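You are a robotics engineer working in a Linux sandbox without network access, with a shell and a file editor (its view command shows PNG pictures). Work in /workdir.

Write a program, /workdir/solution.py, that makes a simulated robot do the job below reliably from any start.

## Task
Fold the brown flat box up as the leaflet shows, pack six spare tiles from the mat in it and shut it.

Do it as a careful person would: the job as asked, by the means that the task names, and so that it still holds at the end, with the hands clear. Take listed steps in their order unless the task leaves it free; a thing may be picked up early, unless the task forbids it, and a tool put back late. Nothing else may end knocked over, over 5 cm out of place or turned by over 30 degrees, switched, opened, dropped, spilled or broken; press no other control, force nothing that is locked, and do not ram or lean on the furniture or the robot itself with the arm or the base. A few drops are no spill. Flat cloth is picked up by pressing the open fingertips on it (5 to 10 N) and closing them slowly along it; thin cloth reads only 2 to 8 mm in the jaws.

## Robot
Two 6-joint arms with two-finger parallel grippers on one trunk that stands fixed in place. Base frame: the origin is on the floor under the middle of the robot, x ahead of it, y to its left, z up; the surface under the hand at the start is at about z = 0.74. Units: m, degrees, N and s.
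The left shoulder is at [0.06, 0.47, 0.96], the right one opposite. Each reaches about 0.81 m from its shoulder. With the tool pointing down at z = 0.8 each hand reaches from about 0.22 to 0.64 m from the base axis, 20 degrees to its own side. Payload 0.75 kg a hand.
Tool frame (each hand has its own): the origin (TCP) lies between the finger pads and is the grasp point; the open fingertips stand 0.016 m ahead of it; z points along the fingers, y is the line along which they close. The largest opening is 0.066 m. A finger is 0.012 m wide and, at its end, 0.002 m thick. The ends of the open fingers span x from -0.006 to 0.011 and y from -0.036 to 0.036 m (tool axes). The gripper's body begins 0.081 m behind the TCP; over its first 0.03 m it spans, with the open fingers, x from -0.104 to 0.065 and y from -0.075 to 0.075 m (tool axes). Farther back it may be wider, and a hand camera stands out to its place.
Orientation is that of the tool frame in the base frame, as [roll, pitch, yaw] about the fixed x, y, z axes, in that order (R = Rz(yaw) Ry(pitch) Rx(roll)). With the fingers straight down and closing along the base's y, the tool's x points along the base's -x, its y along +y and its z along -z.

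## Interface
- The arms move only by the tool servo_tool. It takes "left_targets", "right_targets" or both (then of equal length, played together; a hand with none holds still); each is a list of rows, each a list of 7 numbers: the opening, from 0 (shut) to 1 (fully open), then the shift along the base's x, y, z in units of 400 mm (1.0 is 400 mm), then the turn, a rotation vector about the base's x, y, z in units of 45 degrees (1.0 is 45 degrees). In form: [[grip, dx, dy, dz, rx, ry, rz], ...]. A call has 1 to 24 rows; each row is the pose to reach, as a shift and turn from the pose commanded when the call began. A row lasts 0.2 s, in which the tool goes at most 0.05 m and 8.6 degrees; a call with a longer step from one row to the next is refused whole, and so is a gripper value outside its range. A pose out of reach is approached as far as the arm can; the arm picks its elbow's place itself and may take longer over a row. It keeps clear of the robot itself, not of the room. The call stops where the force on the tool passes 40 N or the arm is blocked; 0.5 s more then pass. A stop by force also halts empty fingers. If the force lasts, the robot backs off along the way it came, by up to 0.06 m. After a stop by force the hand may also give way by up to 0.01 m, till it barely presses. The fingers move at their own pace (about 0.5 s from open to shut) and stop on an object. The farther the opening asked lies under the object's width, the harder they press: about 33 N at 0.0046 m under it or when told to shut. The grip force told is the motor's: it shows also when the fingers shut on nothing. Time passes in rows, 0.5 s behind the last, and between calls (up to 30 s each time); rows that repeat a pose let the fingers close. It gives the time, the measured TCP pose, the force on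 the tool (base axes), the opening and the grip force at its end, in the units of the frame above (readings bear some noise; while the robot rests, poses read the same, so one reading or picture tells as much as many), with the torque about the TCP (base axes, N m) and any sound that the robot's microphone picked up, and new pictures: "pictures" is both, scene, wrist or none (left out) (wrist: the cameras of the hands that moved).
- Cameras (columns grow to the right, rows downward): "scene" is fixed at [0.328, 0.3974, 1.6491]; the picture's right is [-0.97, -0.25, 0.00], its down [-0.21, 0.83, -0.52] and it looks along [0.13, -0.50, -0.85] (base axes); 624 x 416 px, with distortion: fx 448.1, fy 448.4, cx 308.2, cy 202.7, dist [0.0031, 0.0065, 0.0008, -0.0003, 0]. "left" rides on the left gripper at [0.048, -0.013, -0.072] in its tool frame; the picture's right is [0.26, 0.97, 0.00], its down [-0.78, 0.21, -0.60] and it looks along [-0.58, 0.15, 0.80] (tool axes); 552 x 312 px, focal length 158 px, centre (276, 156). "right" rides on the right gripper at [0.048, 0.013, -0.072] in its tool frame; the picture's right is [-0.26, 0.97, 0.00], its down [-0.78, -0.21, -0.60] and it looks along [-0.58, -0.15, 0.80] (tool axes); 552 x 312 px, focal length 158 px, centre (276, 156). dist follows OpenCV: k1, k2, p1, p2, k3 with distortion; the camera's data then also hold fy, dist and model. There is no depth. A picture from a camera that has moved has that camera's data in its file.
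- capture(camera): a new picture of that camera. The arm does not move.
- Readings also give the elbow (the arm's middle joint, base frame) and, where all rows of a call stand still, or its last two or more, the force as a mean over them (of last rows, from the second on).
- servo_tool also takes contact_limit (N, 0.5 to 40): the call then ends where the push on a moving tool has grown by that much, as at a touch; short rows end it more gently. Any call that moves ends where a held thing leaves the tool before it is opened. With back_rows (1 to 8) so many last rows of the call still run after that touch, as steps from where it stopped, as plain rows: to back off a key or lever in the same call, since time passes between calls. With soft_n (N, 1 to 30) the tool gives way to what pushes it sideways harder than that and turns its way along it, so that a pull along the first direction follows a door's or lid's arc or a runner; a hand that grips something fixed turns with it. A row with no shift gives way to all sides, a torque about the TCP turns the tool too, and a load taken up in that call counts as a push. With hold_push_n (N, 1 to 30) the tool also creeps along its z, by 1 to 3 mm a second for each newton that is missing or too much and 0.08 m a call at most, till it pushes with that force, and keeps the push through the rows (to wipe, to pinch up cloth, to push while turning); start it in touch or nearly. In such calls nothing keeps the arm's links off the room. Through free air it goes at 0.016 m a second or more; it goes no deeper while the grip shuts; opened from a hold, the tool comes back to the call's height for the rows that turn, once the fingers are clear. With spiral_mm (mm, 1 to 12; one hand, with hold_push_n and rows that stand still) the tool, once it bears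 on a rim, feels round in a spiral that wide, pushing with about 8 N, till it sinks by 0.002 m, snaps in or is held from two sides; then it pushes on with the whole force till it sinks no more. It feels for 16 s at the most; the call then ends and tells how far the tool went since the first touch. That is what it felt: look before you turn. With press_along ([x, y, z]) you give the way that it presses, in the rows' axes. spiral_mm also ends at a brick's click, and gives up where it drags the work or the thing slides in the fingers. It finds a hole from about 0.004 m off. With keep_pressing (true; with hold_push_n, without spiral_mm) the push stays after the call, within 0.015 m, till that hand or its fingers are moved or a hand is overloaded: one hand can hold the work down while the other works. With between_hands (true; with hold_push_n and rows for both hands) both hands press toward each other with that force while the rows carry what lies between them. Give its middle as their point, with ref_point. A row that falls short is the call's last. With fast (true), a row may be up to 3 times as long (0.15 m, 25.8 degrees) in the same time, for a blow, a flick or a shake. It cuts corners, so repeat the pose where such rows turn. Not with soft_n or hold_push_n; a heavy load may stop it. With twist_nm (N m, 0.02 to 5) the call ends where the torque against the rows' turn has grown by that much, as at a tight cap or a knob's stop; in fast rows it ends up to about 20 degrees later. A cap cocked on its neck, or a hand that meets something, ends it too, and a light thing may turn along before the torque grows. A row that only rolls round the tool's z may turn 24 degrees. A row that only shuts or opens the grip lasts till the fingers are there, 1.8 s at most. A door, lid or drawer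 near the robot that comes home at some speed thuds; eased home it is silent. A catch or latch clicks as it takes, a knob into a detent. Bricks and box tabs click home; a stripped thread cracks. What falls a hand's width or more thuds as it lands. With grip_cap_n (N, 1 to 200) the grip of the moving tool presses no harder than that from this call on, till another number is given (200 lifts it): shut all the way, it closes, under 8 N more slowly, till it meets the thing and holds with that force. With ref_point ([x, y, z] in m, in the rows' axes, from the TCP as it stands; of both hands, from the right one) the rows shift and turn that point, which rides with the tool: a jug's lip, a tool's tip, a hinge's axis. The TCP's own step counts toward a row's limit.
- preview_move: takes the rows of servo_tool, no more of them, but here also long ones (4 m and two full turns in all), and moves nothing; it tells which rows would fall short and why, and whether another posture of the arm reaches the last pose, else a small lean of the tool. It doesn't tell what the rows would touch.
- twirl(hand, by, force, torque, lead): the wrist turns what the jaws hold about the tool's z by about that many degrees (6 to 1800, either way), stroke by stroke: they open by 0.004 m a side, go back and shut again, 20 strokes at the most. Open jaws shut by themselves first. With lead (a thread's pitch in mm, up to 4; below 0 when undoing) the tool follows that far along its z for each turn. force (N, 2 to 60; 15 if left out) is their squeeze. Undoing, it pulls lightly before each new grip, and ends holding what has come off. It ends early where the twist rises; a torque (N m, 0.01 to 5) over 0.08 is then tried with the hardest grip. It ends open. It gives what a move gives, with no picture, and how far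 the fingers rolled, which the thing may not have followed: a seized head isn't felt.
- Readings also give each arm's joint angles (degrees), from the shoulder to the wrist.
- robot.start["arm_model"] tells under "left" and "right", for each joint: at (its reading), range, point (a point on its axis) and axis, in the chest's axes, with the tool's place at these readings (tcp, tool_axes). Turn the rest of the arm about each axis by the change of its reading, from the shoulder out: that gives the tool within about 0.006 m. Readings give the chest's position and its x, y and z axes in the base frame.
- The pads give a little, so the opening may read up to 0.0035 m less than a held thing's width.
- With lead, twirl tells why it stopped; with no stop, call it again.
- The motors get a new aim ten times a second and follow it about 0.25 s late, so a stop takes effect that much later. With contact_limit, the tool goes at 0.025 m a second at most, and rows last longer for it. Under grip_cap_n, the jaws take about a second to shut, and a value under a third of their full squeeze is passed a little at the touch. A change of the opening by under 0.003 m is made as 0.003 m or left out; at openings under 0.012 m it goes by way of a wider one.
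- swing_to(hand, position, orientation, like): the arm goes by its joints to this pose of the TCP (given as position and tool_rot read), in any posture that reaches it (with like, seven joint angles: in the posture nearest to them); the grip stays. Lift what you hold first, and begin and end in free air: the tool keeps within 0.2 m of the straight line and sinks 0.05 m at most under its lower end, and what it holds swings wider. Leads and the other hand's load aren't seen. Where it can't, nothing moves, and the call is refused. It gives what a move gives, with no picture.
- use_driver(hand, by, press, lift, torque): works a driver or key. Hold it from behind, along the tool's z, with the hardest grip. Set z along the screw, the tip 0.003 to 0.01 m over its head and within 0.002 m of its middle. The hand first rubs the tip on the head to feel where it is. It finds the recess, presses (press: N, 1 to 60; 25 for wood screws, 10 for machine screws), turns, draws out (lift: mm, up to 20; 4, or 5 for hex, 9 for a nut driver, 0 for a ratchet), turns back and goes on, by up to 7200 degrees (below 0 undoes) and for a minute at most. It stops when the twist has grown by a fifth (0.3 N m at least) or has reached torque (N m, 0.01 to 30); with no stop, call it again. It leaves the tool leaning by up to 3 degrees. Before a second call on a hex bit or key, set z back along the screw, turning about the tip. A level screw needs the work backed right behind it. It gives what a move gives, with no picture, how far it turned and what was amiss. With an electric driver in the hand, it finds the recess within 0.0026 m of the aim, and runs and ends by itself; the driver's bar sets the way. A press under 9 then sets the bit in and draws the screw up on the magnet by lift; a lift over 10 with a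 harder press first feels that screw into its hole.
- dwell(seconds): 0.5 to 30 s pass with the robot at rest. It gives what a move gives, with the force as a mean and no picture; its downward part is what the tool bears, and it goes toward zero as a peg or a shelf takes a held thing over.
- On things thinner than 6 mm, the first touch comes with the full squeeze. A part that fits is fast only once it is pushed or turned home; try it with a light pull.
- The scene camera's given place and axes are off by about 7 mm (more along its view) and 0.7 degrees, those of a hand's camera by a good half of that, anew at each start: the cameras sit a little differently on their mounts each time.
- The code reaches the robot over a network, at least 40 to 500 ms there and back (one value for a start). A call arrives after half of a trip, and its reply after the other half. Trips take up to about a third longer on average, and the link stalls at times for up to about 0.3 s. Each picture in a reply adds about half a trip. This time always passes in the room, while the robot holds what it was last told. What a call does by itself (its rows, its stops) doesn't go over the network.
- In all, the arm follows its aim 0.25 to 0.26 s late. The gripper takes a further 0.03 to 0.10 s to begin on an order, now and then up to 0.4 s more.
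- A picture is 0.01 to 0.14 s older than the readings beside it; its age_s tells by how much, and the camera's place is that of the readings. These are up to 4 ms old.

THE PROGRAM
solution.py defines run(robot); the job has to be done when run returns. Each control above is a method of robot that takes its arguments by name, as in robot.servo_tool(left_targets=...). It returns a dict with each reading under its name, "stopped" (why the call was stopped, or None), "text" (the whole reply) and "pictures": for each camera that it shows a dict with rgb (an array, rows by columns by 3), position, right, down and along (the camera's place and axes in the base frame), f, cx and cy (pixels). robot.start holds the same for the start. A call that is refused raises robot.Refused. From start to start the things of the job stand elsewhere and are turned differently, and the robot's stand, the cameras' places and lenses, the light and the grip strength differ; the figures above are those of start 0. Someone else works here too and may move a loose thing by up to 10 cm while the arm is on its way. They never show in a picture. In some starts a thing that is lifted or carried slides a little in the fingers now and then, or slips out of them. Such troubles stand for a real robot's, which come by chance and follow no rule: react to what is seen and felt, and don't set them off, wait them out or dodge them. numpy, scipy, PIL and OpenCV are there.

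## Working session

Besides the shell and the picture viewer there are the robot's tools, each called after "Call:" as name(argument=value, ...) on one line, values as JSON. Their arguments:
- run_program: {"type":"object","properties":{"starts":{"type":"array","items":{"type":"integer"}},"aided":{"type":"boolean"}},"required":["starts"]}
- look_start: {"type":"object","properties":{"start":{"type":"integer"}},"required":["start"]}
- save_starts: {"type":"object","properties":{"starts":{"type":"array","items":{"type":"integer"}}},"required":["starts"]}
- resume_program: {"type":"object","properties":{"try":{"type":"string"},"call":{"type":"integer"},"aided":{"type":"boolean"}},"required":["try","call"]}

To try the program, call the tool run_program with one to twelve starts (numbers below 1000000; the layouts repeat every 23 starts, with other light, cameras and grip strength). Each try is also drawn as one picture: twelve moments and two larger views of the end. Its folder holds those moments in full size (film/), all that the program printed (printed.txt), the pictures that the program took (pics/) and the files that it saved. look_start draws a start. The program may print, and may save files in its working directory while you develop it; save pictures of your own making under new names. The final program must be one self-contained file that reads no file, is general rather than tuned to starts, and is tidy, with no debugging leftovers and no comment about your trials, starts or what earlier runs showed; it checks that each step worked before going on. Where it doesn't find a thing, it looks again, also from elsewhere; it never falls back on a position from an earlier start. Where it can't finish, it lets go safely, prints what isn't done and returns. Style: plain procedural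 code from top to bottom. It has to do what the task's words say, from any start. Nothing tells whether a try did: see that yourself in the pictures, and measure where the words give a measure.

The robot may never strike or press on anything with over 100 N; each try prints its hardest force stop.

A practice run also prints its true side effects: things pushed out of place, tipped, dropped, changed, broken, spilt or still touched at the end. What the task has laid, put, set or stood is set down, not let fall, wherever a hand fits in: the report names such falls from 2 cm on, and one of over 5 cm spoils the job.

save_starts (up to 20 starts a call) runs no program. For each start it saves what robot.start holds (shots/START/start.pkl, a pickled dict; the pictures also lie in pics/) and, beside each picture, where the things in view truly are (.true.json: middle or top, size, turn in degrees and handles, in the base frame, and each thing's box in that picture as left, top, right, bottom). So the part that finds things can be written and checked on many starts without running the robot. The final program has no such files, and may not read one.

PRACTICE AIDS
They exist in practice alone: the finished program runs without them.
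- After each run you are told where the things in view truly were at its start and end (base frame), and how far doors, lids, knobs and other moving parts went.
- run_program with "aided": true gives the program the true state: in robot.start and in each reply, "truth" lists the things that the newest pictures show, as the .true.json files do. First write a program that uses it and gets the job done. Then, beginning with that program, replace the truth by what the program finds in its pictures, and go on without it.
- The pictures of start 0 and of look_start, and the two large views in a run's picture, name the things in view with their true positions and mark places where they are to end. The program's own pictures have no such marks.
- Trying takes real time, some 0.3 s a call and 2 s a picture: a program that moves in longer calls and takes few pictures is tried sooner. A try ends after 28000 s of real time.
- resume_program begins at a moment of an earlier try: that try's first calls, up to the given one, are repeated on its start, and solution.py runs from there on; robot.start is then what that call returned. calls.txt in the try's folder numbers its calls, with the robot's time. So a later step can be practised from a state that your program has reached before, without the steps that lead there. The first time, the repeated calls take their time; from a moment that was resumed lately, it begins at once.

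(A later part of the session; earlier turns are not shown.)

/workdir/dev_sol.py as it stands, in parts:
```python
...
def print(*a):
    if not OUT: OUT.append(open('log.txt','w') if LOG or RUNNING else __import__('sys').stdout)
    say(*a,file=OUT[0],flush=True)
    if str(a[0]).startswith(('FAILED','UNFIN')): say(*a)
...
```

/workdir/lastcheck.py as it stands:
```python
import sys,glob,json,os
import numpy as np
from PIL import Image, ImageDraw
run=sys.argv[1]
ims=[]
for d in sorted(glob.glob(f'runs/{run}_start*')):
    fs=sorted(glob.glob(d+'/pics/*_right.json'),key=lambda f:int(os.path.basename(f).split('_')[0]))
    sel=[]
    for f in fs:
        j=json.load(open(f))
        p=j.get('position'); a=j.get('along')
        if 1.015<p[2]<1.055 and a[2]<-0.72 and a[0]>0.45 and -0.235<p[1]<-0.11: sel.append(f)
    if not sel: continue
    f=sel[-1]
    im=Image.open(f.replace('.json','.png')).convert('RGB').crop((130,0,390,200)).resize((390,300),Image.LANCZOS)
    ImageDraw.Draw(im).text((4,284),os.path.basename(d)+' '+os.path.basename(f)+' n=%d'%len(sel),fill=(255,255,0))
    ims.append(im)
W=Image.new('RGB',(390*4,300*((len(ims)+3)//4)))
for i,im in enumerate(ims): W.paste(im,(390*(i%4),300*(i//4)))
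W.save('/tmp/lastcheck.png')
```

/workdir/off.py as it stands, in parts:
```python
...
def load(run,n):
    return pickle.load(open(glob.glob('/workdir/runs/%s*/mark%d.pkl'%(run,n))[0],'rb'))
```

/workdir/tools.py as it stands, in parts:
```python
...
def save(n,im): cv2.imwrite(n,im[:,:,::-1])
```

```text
truly, at the start (base frame, m): brown flat box middle [0.426, -0.254, 0.741], turned 145.0 degrees; spare tile middle [0.383, 0.162, 0.757], turned -45.0 degrees; brown flat box inside top [0.425, -0.255, 0.743], turned 145.0 degrees; spare tile middle [0.441, 0.101, 0.757], turned -40.0 degrees; spare tile middle [0.321, 0.104, 0.757], turned -43.0 degrees; spare tile middle [0.503, 0.16, 0.757], turned -52.0 degrees; spare tile middle [0.445, 0.221, 0.757], turned -50.0 degrees; spare tile middle [0.379, 0.043, 0.757], turned -53.0 degrees; brown flat box right side middle [0.325, -0.183, 0.741], turned to 0.0 degrees (shut 90.0, open 0.0); brown flat box right front ear middle [0.381, -0.103, 0.741], turned to -0.0 degrees (shut 90.0, open 0.0); brown flat box right back ear middle [0.271, -0.262, 0.741], turned to 0.0 degrees (shut 90.0, open 0.0); brown flat box front wall middle [0.481, -0.175, 0.741], turned to -0.0 degrees (shut 90.0, open 0.0); brown flat box wall top middle [0.495, -0.154, 0.741], turned to -0.0 degrees (shut 90.0, open 0.0); brown flat box inner wall middle [0.509, -0.134, 0.741], turned to 0.0 degrees (shut 90.0, open 0.0); brown flat box back wall middle [0.372, -0.332, 0.741], turned to -0.0 degrees (shut 90.0, open 0.0); brown flat box right lid wing middle [0.225, -0.345, 0.741], turned to 0.0 degrees (shut 90.0, open 0.0)
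truly, at the end (base frame, m): brown flat box inside top [0.354, -0.174, 0.743], turned -141.0 degrees; brown flat box right lid wing middle [0.279, -0.236, 0.765], turned to 87.5 degrees (shut 90.0, open 0.0); brown flat box right side middle [0.274, -0.237, 0.763], turned to 89.4 degrees (shut 90.0, open 0.0); brown flat box back wall middle [0.399, -0.23, 0.763], turned to 90.1 degrees (shut 90.0, open 0.0); brown flat box lid middle [0.356, -0.176, 0.781], turned to 92.6 degrees (shut 90.0, open 0.0); mat middle [0.412, 0.132, 0.744], turned -47.0 degrees; brown flat box wall top middle [0.308, -0.117, 0.784], turned to 92.0 degrees (shut 90.0, open 0.0); brown flat box lid flap middle [0.312, -0.123, 0.761], turned to 87.6 degrees (shut 90.0, open 0.0); brown flat box inner wall middle [0.31, -0.12, 0.763], turned to 87.1 degrees (shut 90.0, open 0.0); brown flat box front wall middle [0.306, -0.115, 0.763], turned to 89.3 degrees (shut 90.0, open 0.0); brown flat box left lid wing middle [0.43, -0.113, 0.765], turned to 87.4 degrees (shut 90.0, open 0.0); brown flat box left side middle [0.432, -0.108, 0.763], turned to 89.4 degrees (shut 90.0, open 0.0)
truly, parts that move: brown flat box right side turns from 90 (shut) to 0 (open) degrees: 0 at the start, 0 to 141.5 on the way, 89.4 at the end; brown flat box right front ear turns from 90 (shut) to 0 (open) degrees: -0 at the start, -14.6 to 158.9 on the way, 89.5 at the end; brown flat box right back ear turns from 90 (shut) to 0 (open) degrees: 0 at the start, -14.5 to 158.6 on the way, 89.6 at the end; brown flat box front wall turns from 90 (shut) to 0 (open) degrees: -0 at the start, -0.9 to 91.9 on the way, 89.3 at the end; brown flat box wall top turns from 90 (shut) to 0 (open) degrees: -0 at the start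, -0.2 to 106.5 on the way, 92 at the end; brown flat box inner wall turns from 90 (shut) to 0 (open) degrees: 0 at the start, -5.1 to 106.5 on the way, 87.1 at the end; brown flat box back wall turns from 90 (shut) to 0 (open) degrees: -0 at the start, -0.5 to 90.6 on the way, 90.1 at the end; brown flat box right lid wing turns from 90 (shut) to 0 (open) degrees: 0 at the start, 0 to 141.7 on the way, 87.5 at the end

start 608: the program ran to its end; ended at 2011 s after 1092 calls; force stops 0; side effects: none; picture: runs/107_start608/film.png
truly, at the start (base frame, m): brown flat box middle [0.47, -0.132, 0.741], turned 179.0 degrees; spare tile middle [0.404, 0.101, 0.757], turned -165.0 degrees; brown flat box inside top [0.47, -0.134, 0.743], turned 179.0 degrees; spare tile middle [0.375, 0.18, 0.757], turned -153.0 degrees; spare tile middle [0.424, 0.289, 0.757], turned -156.0 degrees; spare tile middle [0.453, 0.21, 0.757], turned -158.0 degrees; spare tile middle [0.483, 0.13, 0.757], turned -163.0 degrees; spare tile middle [0.345, 0.26, 0.757], turned -166.0 degrees; brown flat box right front ear middle [0.348, -0.033, 0.741], turned to -0.0 degrees (shut 90.0, open 0.0); brown flat box right side middle [0.347, -0.131, 0.741], turned to 0.0 degrees (shut 90.0, open 0.0); brown flat box front wall middle [0.471, -0.037, 0.741], turned to -0.0 degrees (shut 90.0, open 0.0); brown flat box wall top middle [0.472, -0.012, 0.741], turned to -0.0 degrees (shut 90.0, open 0.0); brown flat box right back ear middle [0.346, -0.226, 0.741], turned to 0.0 degrees (shut 90.0, open 0.0); brown flat box inner wall middle [0.472, 0.013, 0.741], turned to 0.0 degrees (shut 90.0, open 0.0); mat middle [0.414, 0.195, 0.744], turned -160.0 degrees;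 brown flat box back wall middle [0.469, -0.228, 0.741], turned to -0.0 degrees (shut 90.0, open 0.0)
truly, at the end (base frame, m): brown flat box inside top [0.334, -0.165, 0.743], turned -141.0 degrees; brown flat box right lid wing middle [0.259, -0.228, 0.765], turned to 87.4 degrees (shut 90.0, open 0.0); brown flat box right side middle [0.254, -0.229, 0.763], turned to 89.4 degrees (shut 90.0, open 0.0); mat middle [0.414, 0.195, 0.744], turned -160.0 degrees; brown flat box back wall middle [0.38, -0.221, 0.763], turned to 90.1 degrees (shut 90.0, open 0.0); brown flat box lid middle [0.336, -0.168, 0.781], turned to 92.6 degrees (shut 90.0, open 0.0); brown flat box wall top middle [0.288, -0.109, 0.784], turned to 91.6 degrees (shut 90.0, open 0.0); brown flat box lid flap middle [0.293, -0.115, 0.761], turned to 87.5 degrees (shut 90.0, open 0.0); brown flat box inner wall middle [0.29, -0.112, 0.763], turned to 87.5 degrees (shut 90.0, open 0.0); brown flat box front wall middle [0.286, -0.107, 0.763], turned to 89.3 degrees (shut 90.0, open 0.0); brown flat box left side middle [0.412, -0.1, 0.763], turned to 89.4 degrees (shut 90.0, open 0.0); orange work t-shirt middle [0.562, -0.718, 0.784], its own corners (two of the hem, then the upper outer ends) [[0.57, -0.812, 0.743], [0.544, -0.708, 0.742], [0.691, -0.799, 0.752], [0.503, -0.787, 0.741]], the middle of its top edge [0.594, -0.608, 0.745], 12% lying open
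truly, parts that move: brown flat box right front ear turns from 90 (shut) to 0 (open) degrees: -0 at the start, -14 to 158 on the way, 89.5 at the end; brown flat box right side turns from 90 (shut) to 0 (open) degrees: 0 at the start, 0 to 141.2 on the way, 89.4 at the end; brown flat box front wall turns from 90 (shut) to 0 (open) degrees: -0 at the start, -2.5 to 90.3 on the way, 89.3 at the end; brown flat box wall top turns from 90 (shut) to 0 (open) degrees: -0 at the start, -0.1 to 108.8 on the way, 91.6 at the end; brown flat box right back ear turns from 90 (shut) to 0 (open) degrees: 0 at the start, -14 to 158.3 on the way, 89.6 at the end; brown flat box inner wall turns from 90 (shut) to 0 (open) degrees: 0 at the start, -4.3 to 108.3 on the way, 87.5 at the end; brown flat box back wall turns from 90 (shut) to 0 (open) degrees: -0 at the start, -0.8 to 90.6 on the way, 90.1 at the end; brown flat box right lid wing turns from 90 (shut) to 0 (open) degrees: 0 at the start, 0 to 115.5 on the way, 87.4 at the end

start 609: the program ran to its end; ended at 1660 s after 1065 calls; force stops 1, the hardest at 40 N; side effects: none; picture: runs/107_start609/film.png
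truly, at the start (base frame, m): brown flat box middle [0.465, -0.266, 0.741], turned -123.0 degrees; spare tile middle [0.468, 0.177, 0.757], turned -39.0 degrees; brown flat box inside top [0.466, -0.267, 0.743], turned -123.0 degrees; spare tile middle [0.421, 0.107, 0.757], turned -27.0 degrees; spare tile middle [0.374, 0.036, 0.757], turned -40.0 degrees; spare tile middle [0.304, 0.083, 0.757], turned -30.0 degrees; spare tile middle [0.399, 0.224, 0.757], turned -37.0 degrees; spare tile middle [0.351, 0.153, 0.757], turned -32.0 degrees; mat middle [0.386, 0.13, 0.744], turned -34.0 degrees; brown flat box inner wall middle [0.343, -0.188, 0.741], turned to 0.0 degrees (shut 90.0, open 0.0); brown flat box wall top middle [0.363, -0.201, 0.741], turned to -0.0 degrees (shut 90.0, open 0.0); brown flat box front wall middle [0.384, -0.215, 0.741], turned to -0.0 degrees (shut 90.0, open 0.0); brown flat box left front ear middle [0.449, -0.11, 0.741], turned to -0.0 degrees (shut 90.0, open 0.0); brown flat box right front ear middle [0.316, -0.317, 0.741], turned to -0.0 degrees (shut 90.0, open 0.0); brown flat box left side middle [0.531, -0.163, 0.741], turned to 0.0 degrees (shut 90.0, open 0.0); brown flat box right side middle [0.398, -0.37, 0.741], turned to 0.0 degrees (shut 90.0, open 0.0)
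truly, at the end (base frame, m): brown flat box inside top [0.348, -0.172, 0.743], turned -141.0 degrees; brown flat box right back ear middle [0.332, -0.275, 0.763], turned to 89.7 degrees (shut 90.0, open 0.0); brown flat box right lid wing middle [0.273, -0.235, 0.765], turned to 87.4 degrees (shut 90.0, open 0.0); brown flat box right side middle [0.268, -0.236, 0.763], turned to 89.4 degrees (shut 90.0, open 0.0); brown flat box back wall middle [0.394, -0.228, 0.763], turned to 90.3 degrees (shut 90.0, open 0.0); brown flat box lid middle [0.35, -0.175, 0.781], turned to 92.5 degrees (shut 90.0, open 0.0); mat middle [0.386, 0.13, 0.744], turned -34.0 degrees; brown flat box wall top middle [0.302, -0.116, 0.784], turned to 91.3 degrees (shut 90.0, open 0.0); brown flat box lid flap middle [0.307, -0.122, 0.761], turned to 87.7 degrees (shut 90.0, open 0.0); brown flat box inner wall middle [0.305, -0.119, 0.763], turned to 87.8 degrees (shut 90.0, open 0.0); brown flat box front wall middle [0.3, -0.114, 0.763], turned to 89.3 degrees (shut 90.0, open 0.0); brown flat box left side middle [0.426, -0.107, 0.763], turned to 89.4 degrees (shut 90.0, open 0.0)
truly, parts that move: brown flat box inner wall turns from 90 (shut) to 0 (open) degrees: 0 at the start, 0 to 106.8 on the way, 87.8 at the end; brown flat box wall top turns from 90 (shut) to 0 (open) degrees: -0 at the start, -0.2 to 102.3 on the way, 91.3 at the end; brown flat box front wall turns from 90 (shut) to 0 (open) degrees: -0 at the start, -2.2 to 89.8 on the way, 89.3 at the end; brown flat box left front ear turns from 90 (shut) to 0 (open) degrees: -0 at the start, -10.7 to 157.4 on the way, 89.5 at the end; brown flat box right front ear turns from 90 (shut) to 0 (open) degrees: -0 at the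 start, -16.4 to 158.8 on the way, 89.5 at the end; brown flat box left side turns from 90 (shut) to 0 (open) degrees: 0 at the start, 0 to 139.6 on the way, 89.4 at the end; brown flat box right side turns from 90 (shut) to 0 (open) degrees: 0 at the start, 0 to 142 on the way, 89.4 at the end; brown flat box right back ear turns from 90 (shut) to 0 (open) degrees: 0 at the start, -16.3 to 157.9 on the way, 89.7 at the end

start 610: the program ran to its end; ended at 1836 s after 1113 calls; force stops 0; side effects: none; picture: runs/107_start610/film.png
truly, at the start (base frame, m): brown flat box middle [0.406, -0.203, 0.741], turned -130.0 degrees; spare tile middle [0.325, 0.159, 0.757], turned -80.0 degrees; brown flat box inside top [0.408, -0.204, 0.743], turned -130.0 degrees; spare tile middle [0.494, 0.175, 0.757], turned -87.0 degrees; spare tile middle [0.333, 0.075, 0.757], turned -90.0 degrees; spare tile middle [0.418, 0.083, 0.757], turned -77.0 degrees; spare tile middle [0.41, 0.167, 0.757], turned -82.0 degrees; spare tile middle [0.502, 0.092, 0.757], turned -89.0 degrees; brown flat box wall top middle [0.314, -0.125, 0.741], turned to -0.0 degrees (shut 90.0, open 0.0); brown flat box front wall middle [0.333, -0.141, 0.741], turned to -0.0 degrees (shut 90.0, open 0.0); brown flat box inner wall middle [0.295, -0.11, 0.741], turned to 0.0 degrees (shut 90.0, open 0.0); brown flat box left front ear middle [0.41, -0.046, 0.741], turned to -0.0 degrees (shut 90.0, open 0.0); brown flat box right front ear middle [0.252, -0.234, 0.741], turned to -0.0 degrees (shut 90.0, open 0.0); brown flat box left side middle [0.485, -0.109, 0.741], turned to 0.0 degrees (shut 90.0, open 0.0); mat middle [0.414, 0.125, 0.744], turned -84.0 degrees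; brown flat box right side middle [0.327, -0.297, 0.741], turned to 0.0 degrees (shut 90.0, open 0.0)
truly, at the end (base frame, m): brown flat box inside top [0.35, -0.168, 0.743], turned -143.0 degrees; brown flat box right lid wing middle [0.273, -0.227, 0.765], turned to 87.5 degrees (shut 90.0, open 0.0); brown flat box right side middle [0.268, -0.227, 0.763], turned to 89.4 degrees (shut 90.0, open 0.0); brown flat box back wall middle [0.394, -0.225, 0.763], turned to 90.3 degrees (shut 90.0, open 0.0); brown flat box lid middle [0.352, -0.17, 0.781], turned to 92.4 degrees (shut 90.0, open 0.0); mat middle [0.414, 0.125, 0.744], turned -84.0 degrees; brown flat box wall top middle [0.306, -0.109, 0.784], turned to 91.7 degrees (shut 90.0, open 0.0); brown flat box lid flap middle [0.311, -0.115, 0.761], turned to 87.8 degrees (shut 90.0, open 0.0); brown flat box inner wall middle [0.309, -0.113, 0.763], turned to 87.4 degrees (shut 90.0, open 0.0); brown flat box front wall middle [0.304, -0.107, 0.763], turned to 89.3 degrees (shut 90.0, open 0.0); brown flat box left side middle [0.43, -0.105, 0.763], turned to 89.4 degrees (shut 90.0, open 0.0)
truly, parts that move: brown flat box wall top turns from 90 (shut) to 0 (open) degrees: -0 at the start, -0.2 to 109.5 on the way, 91.7 at the end; brown flat box front wall turns from 90 (shut) to 0 (open) degrees: -0 at the start, -1.8 to 89.8 on the way, 89.3 at the end; brown flat box inner wall turns from 90 (shut) to 0 (open) degrees: 0 at the start, -4.8 to 108.1 on the way, 87.4 at the end; brown flat box left front ear turns from 90 (shut) to 0 (open) degrees: -0 at the start, -6.9 to 155.3 on the way, 89.5 at the end; brown flat box right front ear turns from 90 (shut) to 0 (open) degrees: -0 at the start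, -16.6 to 158.9 on the way, 89.5 at the end; brown flat box left side turns from 90 (shut) to 0 (open) degrees: 0 at the start, 0 to 137.7 on the way, 89.4 at the end; brown flat box right side turns from 90 (shut) to 0 (open) degrees: 0 at the start, 0 to 142.1 on the way, 89.4 at the end; brown flat box right back ear turns from 90 (shut) to 0 (open) degrees: 0 at the start, -16.5 to 158.6 on the way, 89.7 at the end

start 611: the program ran to its end; ended at 1813 s after 1039 calls; force stops 0; side effects: none; picture: runs/107_start611/film.png
truly, at the start (base frame, m): brown flat box middle [0.328, -0.102, 0.741], turned -62.0 degrees; spare tile middle [0.367, 0.269, 0.757], turned 7.0 degrees; brown flat box inside top [0.33, -0.101, 0.743], turned -62.0 degrees; spare tile middle [0.283, 0.269, 0.757], turned 2.0 degrees; spare tile middle [0.366, 0.184, 0.757], turned -6.0 degrees; spare tile middle [0.283, 0.354, 0.757], turned -3.0 degrees; spare tile middle [0.282, 0.184, 0.757], turned 4.0 degrees; spare tile middle [0.367, 0.354, 0.757], turned -5.0 degrees; brown flat box left side middle [0.27, 0.007, 0.741], turned to 0.0 degrees (shut 90.0, open 0.0); brown flat box left back ear middle [0.354, 0.051, 0.741], turned to 0.0 degrees (shut 90.0, open 0.0); mat middle [0.325, 0.269, 0.744], turned 0.0 degrees; brown flat box left front ear middle [0.184, -0.039, 0.741], turned to -0.0 degrees (shut 90.0, open 0.0); brown flat box back wall middle [0.413, -0.057, 0.741], turned to -0.0 degrees (shut 90.0, open 0.0); brown flat box front wall middle [0.244, -0.147, 0.741], turned to -0.0 degrees (shut 90.0, open 0.0); brown flat box wall top middle [0.222, -0.159, 0.741], turned to -0.0 degrees (shut 90.0, open 0.0); brown flat box left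 lid wing middle [0.442, 0.087, 0.741], turned to 0.0 degrees (shut 90.0, open 0.0)
truly, at the end (base frame, m): brown flat box inside top [0.344, -0.165, 0.743], turned -140.0 degrees; mat middle [0.324, 0.269, 0.744], turned 0.0 degrees; brown flat box right lid wing middle [0.269, -0.228, 0.765], turned to 87.4 degrees (shut 90.0, open 0.0); brown flat box right side middle [0.264, -0.228, 0.763], turned to 89.4 degrees (shut 90.0, open 0.0); brown flat box back wall middle [0.39, -0.22, 0.763], turned to 90.2 degrees (shut 90.0, open 0.0); brown flat box lid middle [0.346, -0.167, 0.781], turned to 92.6 degrees (shut 90.0, open 0.0); brown flat box wall top middle [0.297, -0.109, 0.784], turned to 92.7 degrees (shut 90.0, open 0.0); brown flat box lid flap middle [0.302, -0.114, 0.761], turned to 87.6 degrees (shut 90.0, open 0.0); brown flat box inner wall middle [0.3, -0.112, 0.763], turned to 86.4 degrees (shut 90.0, open 0.0); brown flat box front wall middle [0.295, -0.106, 0.763], turned to 89.3 degrees (shut 90.0, open 0.0); brown flat box left side middle [0.421, -0.098, 0.763], turned to 89.5 degrees (shut 90.0, open 0.0); orange work t-shirt middle [0.512, -0.668, 0.784], its own corners (two of the hem, then the upper outer ends) [[0.52, -0.762, 0.743], [0.494, -0.658, 0.742], [0.641, -0.749, 0.752], [0.453, -0.737, 0.741]], the middle of its top edge [0.544, -0.558, 0.745], 12% lying open
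truly, parts that move: brown flat box left side turns from 90 (shut) to 0 (open) degrees: 0 at the start, 0 to 140.4 on the way, 89.5 at the end; brown flat box left back ear turns from 90 (shut) to 0 (open) degrees: 0 at the start, -12.4 to 155.6 on the way, 89.7 at the end; brown flat box left front ear turns from 90 (shut) to 0 (open) degrees: -0 at the start, -12.4 to 156.8 on the way, 89.5 at the end; brown flat box back wall turns from 90 (shut) to 0 (open) degrees: -0 at the start, -0.5 to 90.6 on the way, 90.2 at the end; brown flat box front wall turns from 90 (shut) to 0 (open) degrees: -0 at the start, -2.3 to 90.2 on the way, 89.3 at the end; brown flat box wall top turns from 90 (shut) to 0 (open) degrees: -0 at the start, -0.2 to 108.8 on the way, 92.7 at the end; brown flat box left lid wing turns from 90 (shut) to 0 (open) degrees: 0 at the start, 0 to 110.6 on the way, 87.4 at the end; brown flat box right front ear turns from 90 (shut) to 0 (open) degrees: -0 at the start, -11.6 to 157.6 on the way, 89.5 at the end

start 633: the program ran to its end; ended at 1579 s after 995 calls; force stops 1, the hardest at 40 N; side effects: none; picture: runs/107_start633/film.png
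truly, at the start (base frame, m): brown flat box middle [0.406, -0.203, 0.741], turned -130.0 degrees; spare tile middle [0.325, 0.159, 0.757], turned -80.0 degrees; brown flat box inside top [0.408, -0.204, 0.743], turned -130.0 degrees; spare tile middle [0.494, 0.175, 0.757], turned -87.0 degrees; spare tile middle [0.333, 0.075, 0.757], turned -90.0 degrees; spare tile middle [0.418, 0.083, 0.757], turned -77.0 degrees; spare tile middle [0.41, 0.167, 0.757], turned -82.0 degrees; spare tile middle [0.502, 0.092, 0.757], turned -89.0 degrees; brown flat box front wall middle [0.333, -0.141, 0.741], turned to -0.0 degrees (shut 90.0, open 0.0); brown flat box wall top middle [0.314, -0.125, 0.741], turned to -0.0 degrees (shut 90.0, open 0.0); brown flat box inner wall middle [0.295, -0.11, 0.741], turned to 0.0 degrees (shut 90.0, open 0.0); brown flat box right front ear middle [0.252, -0.234, 0.741], turned to -0.0 degrees (shut 90.0, open 0.0); brown flat box left front ear middle [0.41, -0.046, 0.741], turned to -0.0 degrees (shut 90.0, open 0.0); brown flat box right side middle [0.327, -0.297, 0.741], turned to 0.0 degrees (shut 90.0, open 0.0); brown flat box left side middle [0.485, -0.109, 0.741], turned to 0.0 degrees (shut 90.0, open 0.0); mat middle [0.414, 0.125, 0.744], turned -84.0 degrees
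truly, at the end (base frame, m): brown flat box inside top [0.346, -0.166, 0.743], turned -144.0 degrees; brown flat box right lid wing middle [0.268, -0.224, 0.765], turned to 87.4 degrees (shut 90.0, open 0.0); brown flat box right side middle [0.263, -0.224, 0.763], turned to 89.4 degrees (shut 90.0, open 0.0); brown flat box back wall middle [0.389, -0.225, 0.763], turned to 90.3 degrees (shut 90.0, open 0.0); brown flat box lid middle [0.348, -0.169, 0.781], turned to 92.5 degrees (shut 90.0, open 0.0); mat middle [0.414, 0.125, 0.744], turned -84.0 degrees; brown flat box wall top middle [0.304, -0.107, 0.784], turned to 92.5 degrees (shut 90.0, open 0.0); brown flat box lid flap middle [0.308, -0.113, 0.761], turned to 87.8 degrees (shut 90.0, open 0.0); brown flat box inner wall middle [0.306, -0.11, 0.763], turned to 86.6 degrees (shut 90.0, open 0.0); brown flat box front wall middle [0.302, -0.104, 0.763], turned to 89.3 degrees (shut 90.0, open 0.0); brown flat box left side middle [0.428, -0.105, 0.763], turned to 89.6 degrees (shut 90.0, open 0.0)
truly, parts that move: brown flat box front wall turns from 90 (shut) to 0 (open) degrees: -0 at the start, -1.1 to 92.1 on the way, 89.3 at the end; brown flat box wall top turns from 90 (shut) to 0 (open) degrees: -0 at the start, -0.2 to 108.8 on the way, 92.5 at the end; brown flat box inner wall turns from 90 (shut) to 0 (open) degrees: 0 at the start, -5.2 to 107.2 on the way, 86.6 at the end; brown flat box right front ear turns from 90 (shut) to 0 (open) degrees: -0 at the start, -16.2 to 158.9 on the way, 89.5 at the end; brown flat box left front ear turns from 90 (shut) to 0 (open) degrees: -0 at the start, -7.3 to 157.2 on the way, 89.5 at the end; brown flat box right side turns from 90 (shut) to 0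 (open) degrees: 0 at the start, 0 to 142 on the way, 89.4 at the end; brown flat box left side turns from 90 (shut) to 0 (open) degrees: 0 at the start, 0 to 140 on the way, 89.6 at the end; brown flat box right back ear turns from 90 (shut) to 0 (open) degrees: 0 at the start, -16.1 to 159.2 on the way, 89.7 at the end
```

```bash
cd /workdir; for d in runs/107_start*; do echo "$d: $(cat $d/printed.txt | head -5)"; done; python3 lastcheck.py 107
python3 - <<'EOF'
import glob,os
from PIL import Image, ImageDraw
ds=sorted(glob.glob('runs/106_start*')+glob.glob('runs/107_start*'))
print(sorted(os.listdir(ds[0]+'/film')))
W=Image.new('RGB',(6*300,4*200))
for i,d in enumerate(ds):
    im=Image.open(d+'/film.png').convert('RGB').crop((970,400,1270,600))
    ImageDraw.Draw(im).text((200,186),d[-8:],fill=(255,255,0))
    W.paste(im,(300*(i%6),200*(i//6)))
W.save('/tmp/ends.png')
EOF
cmp solution.py final_v5.py && cmp solution.py runs/107_start633/solution.py && echo same
```

```text
runs/107_start600: 
runs/107_start601: 
runs/107_start603: 
runs/107_start604: 
runs/107_start605: 
runs/107_start606: 
runs/107_start607: 
runs/107_start608: 
runs/107_start609: 
runs/107_start610: 
runs/107_start611: 
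runs/107_start633: 
['00_0s.png', '01_61s.png', '02_108s.png', '03_222s.png', '04_344s.png', '05_576s.png', '06_698s.png', '07_926s.png', '08_1142s.png', '09_1565s.png', '10_1829s.png', '11_2041s.png']
same
```

View /tmp/lastcheck.png

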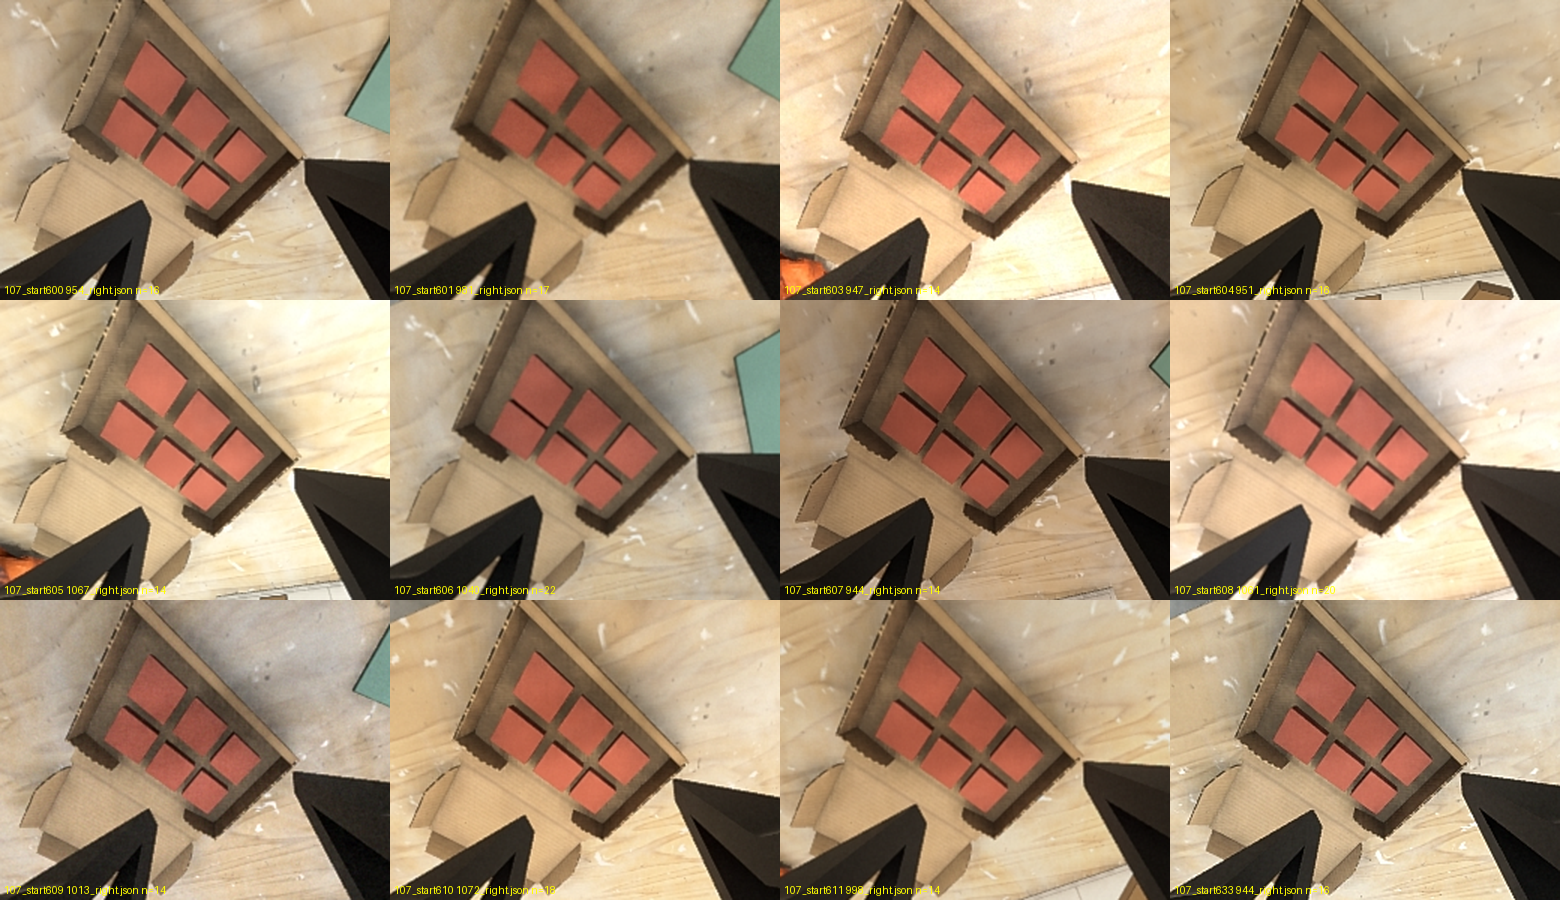

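View /tmp/ends.png

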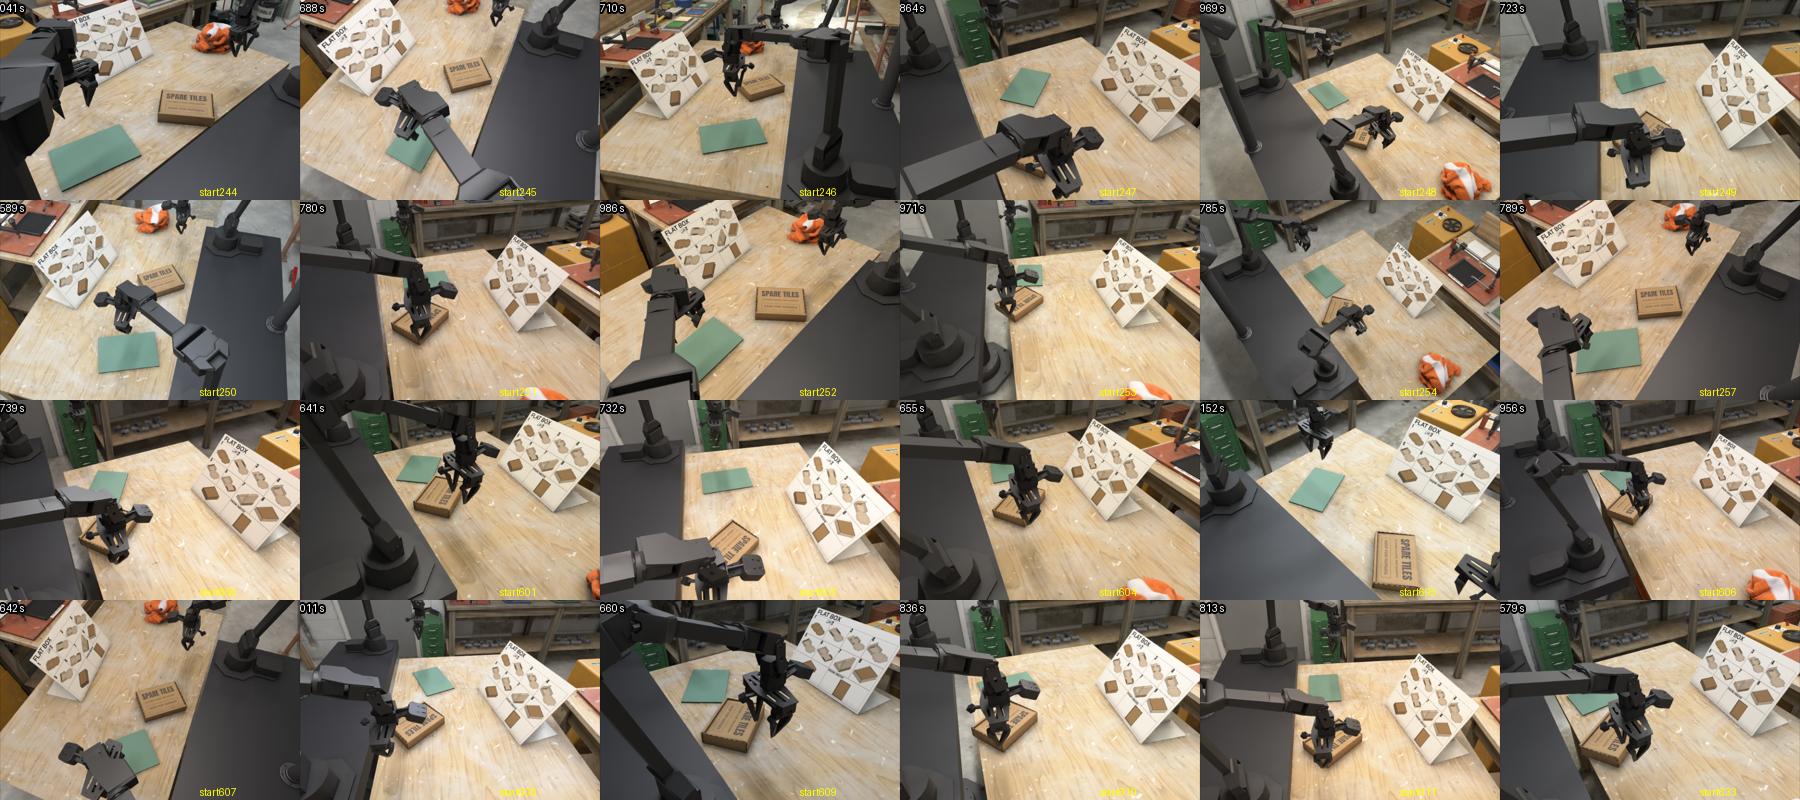

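```bash
cd /workdir; cat rounds.py; python3 - <<'EOF'
import glob,json,os
for d in sorted(glob.glob('runs/106_start*')+glob.glob('runs/107_start*')):
    fs=sorted(glob.glob(d+'/pics/*_right.json'),key=lambda f:int(os.path.basename(f).split('_')[0]))
    sel=[]
    for f in fs:
        j=json.load(open(f)); p=j['position']; a=j['along']
        if 1.015<p[2]<1.055 and a[2]<-0.72 and a[0]>0.45 and -0.235<p[1]<-0.11: sel.append(int(os.path.basename(f).split('_')[0]))
    first=[n for n in sel if n-1 not in sel]
    print(d[-8:],len(first),first)
EOF
```

```text
import sys,glob,json,os
from PIL import Image, ImageDraw
rows=[]
for spec in sys.argv[2:]:
    s,a,b=spec.split(':')
    d=f'runs/{sys.argv[1]}_start{s}'
    n=lambda f:int(os.path.basename(f).split('_')[0])
    fs=[f for f in sorted(glob.glob(d+'/pics/*.png'),key=n) if int(a)<n(f)<=int(b)]
    print(s,[os.path.basename(f) for f in fs])
    row=[]
    for f in fs[:9]:
        im=Image.open(f).convert('RGB')
        if 'scene' not in f: im=im.crop((150,0,400,250))
        im=im.resize((210,210),Image.LANCZOS)
        ImageDraw.Draw(im).text((4,198),s+' '+os.path.basename(f)[:-4],fill=(255,255,0))
        row.append(im)
    rows.append(row)
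W=Image.new('RGB',(210*max(map(len,rows)),210*len(rows)))
for r,row in enumerate(rows):
    for i,im in enumerate(row): W.paste(im,(210*i,210*r))
W.save('/tmp/rounds.png')
start244 8 [21, 826, 865, 907, 951, 994, 1033, 1073]
start245 9 [694, 733, 772, 814, 853, 898, 929, 932, 975]
start246 8 [19, 686, 724, 765, 806, 852, 900, 947]
start247 9 [20, 720, 764, 808, 828, 873, 919, 963, 1013]
start248 10 [19, 786, 827, 854, 858, 901, 940, 982, 1023, 1064]
start249 9 [733, 773, 813, 860, 863, 893, 935, 984, 1026]
start250 7 [656, 693, 729, 767, 807, 850, 892]
start251 8 [14, 675, 710, 751, 790, 827, 872, 911]
start252 8 [21, 741, 782, 822, 865, 910, 958, 1003]
start253 8 [531, 732, 775, 818, 862, 906, 955, 1000]
start254 9 [0, 15, 698, 740, 780, 820, 863, 904, 946]
start257 8 [729, 768, 806, 829, 867, 909, 948, 991]
start600 8 [247, 707, 746, 784, 825, 868, 910, 953]
start601 9 [0, 697, 739, 763, 812, 854, 898, 940, 980]
start603 7 [696, 736, 776, 819, 860, 904, 946]
start604 8 [21, 702, 744, 785, 824, 865, 908, 950]
start605 7 [823, 864, 905, 943, 985, 1028, 1066]
start606 11 [727, 768, 817, 855, 876, 918, 922, 952, 955, 991, 1039]
start607 7 [702, 745, 778, 820, 861, 901, 943]
start608 10 [17, 754, 800, 843, 868, 872, 918, 963, 1016, 1060]
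start609 7 [758, 801, 842, 882, 924, 966, 1012]
start610 9 [20, 768, 812, 839, 890, 934, 978, 1024, 1071]
start611 7 [735, 777, 820, 859, 905, 952, 997]
start633 8 [15, 673, 723, 767, 805, 850, 895, 943]
```

```bash
cd /workdir; python3 rounds.py 106 245:915:934 247:810:830 248:838:859 249:842:895 257:808:831 >/dev/null; cp /tmp/rounds.png /tmp/r106.png; python3 rounds.py 107 601:741:765 606:857:878 606:900:924 608:845:874 610:814:841 > /dev/null; python3 -c "
from PIL import Image
a,b=Image.open('/tmp/r106.png'),Image.open('/tmp/rounds.png')
W=Image.new('RGB',(max(a.width,b.width),a.height+b.height));W.paste(a,(0,0));W.paste(b,(0,a.height));W.save('/tmp/extra.png');print(W.size)"
```

```text
(1890, 2100)
```

View /tmp/extra.png

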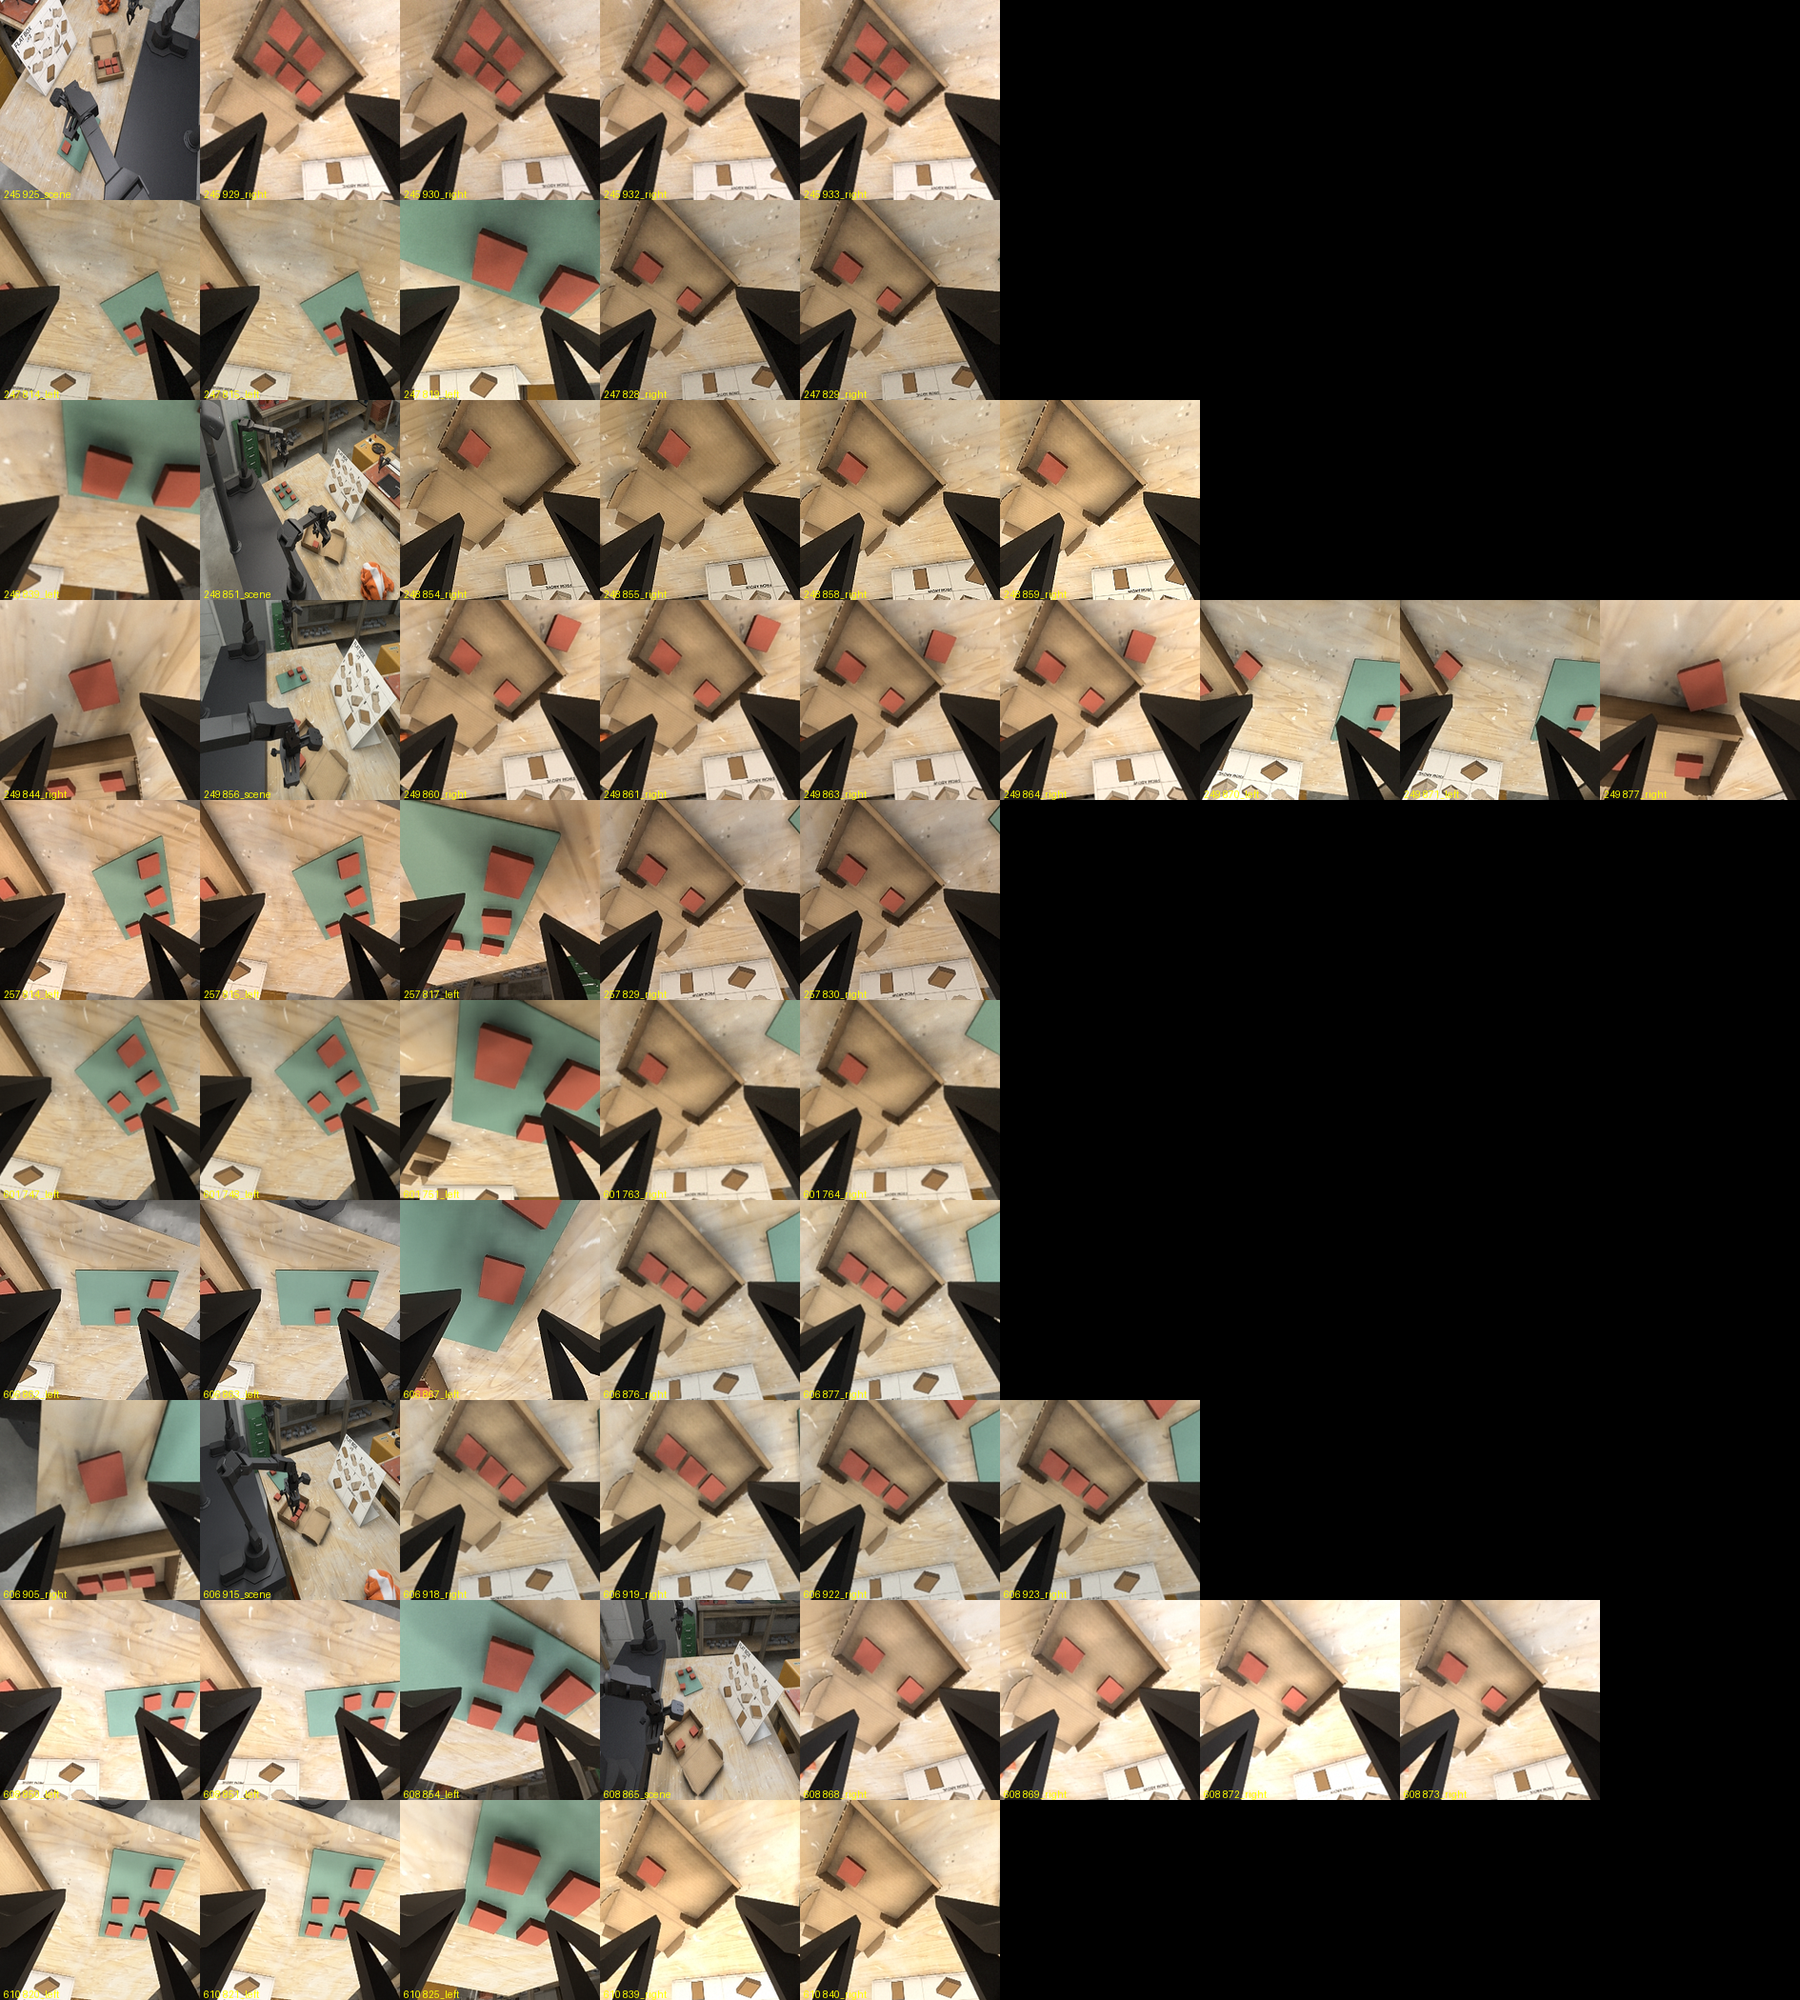

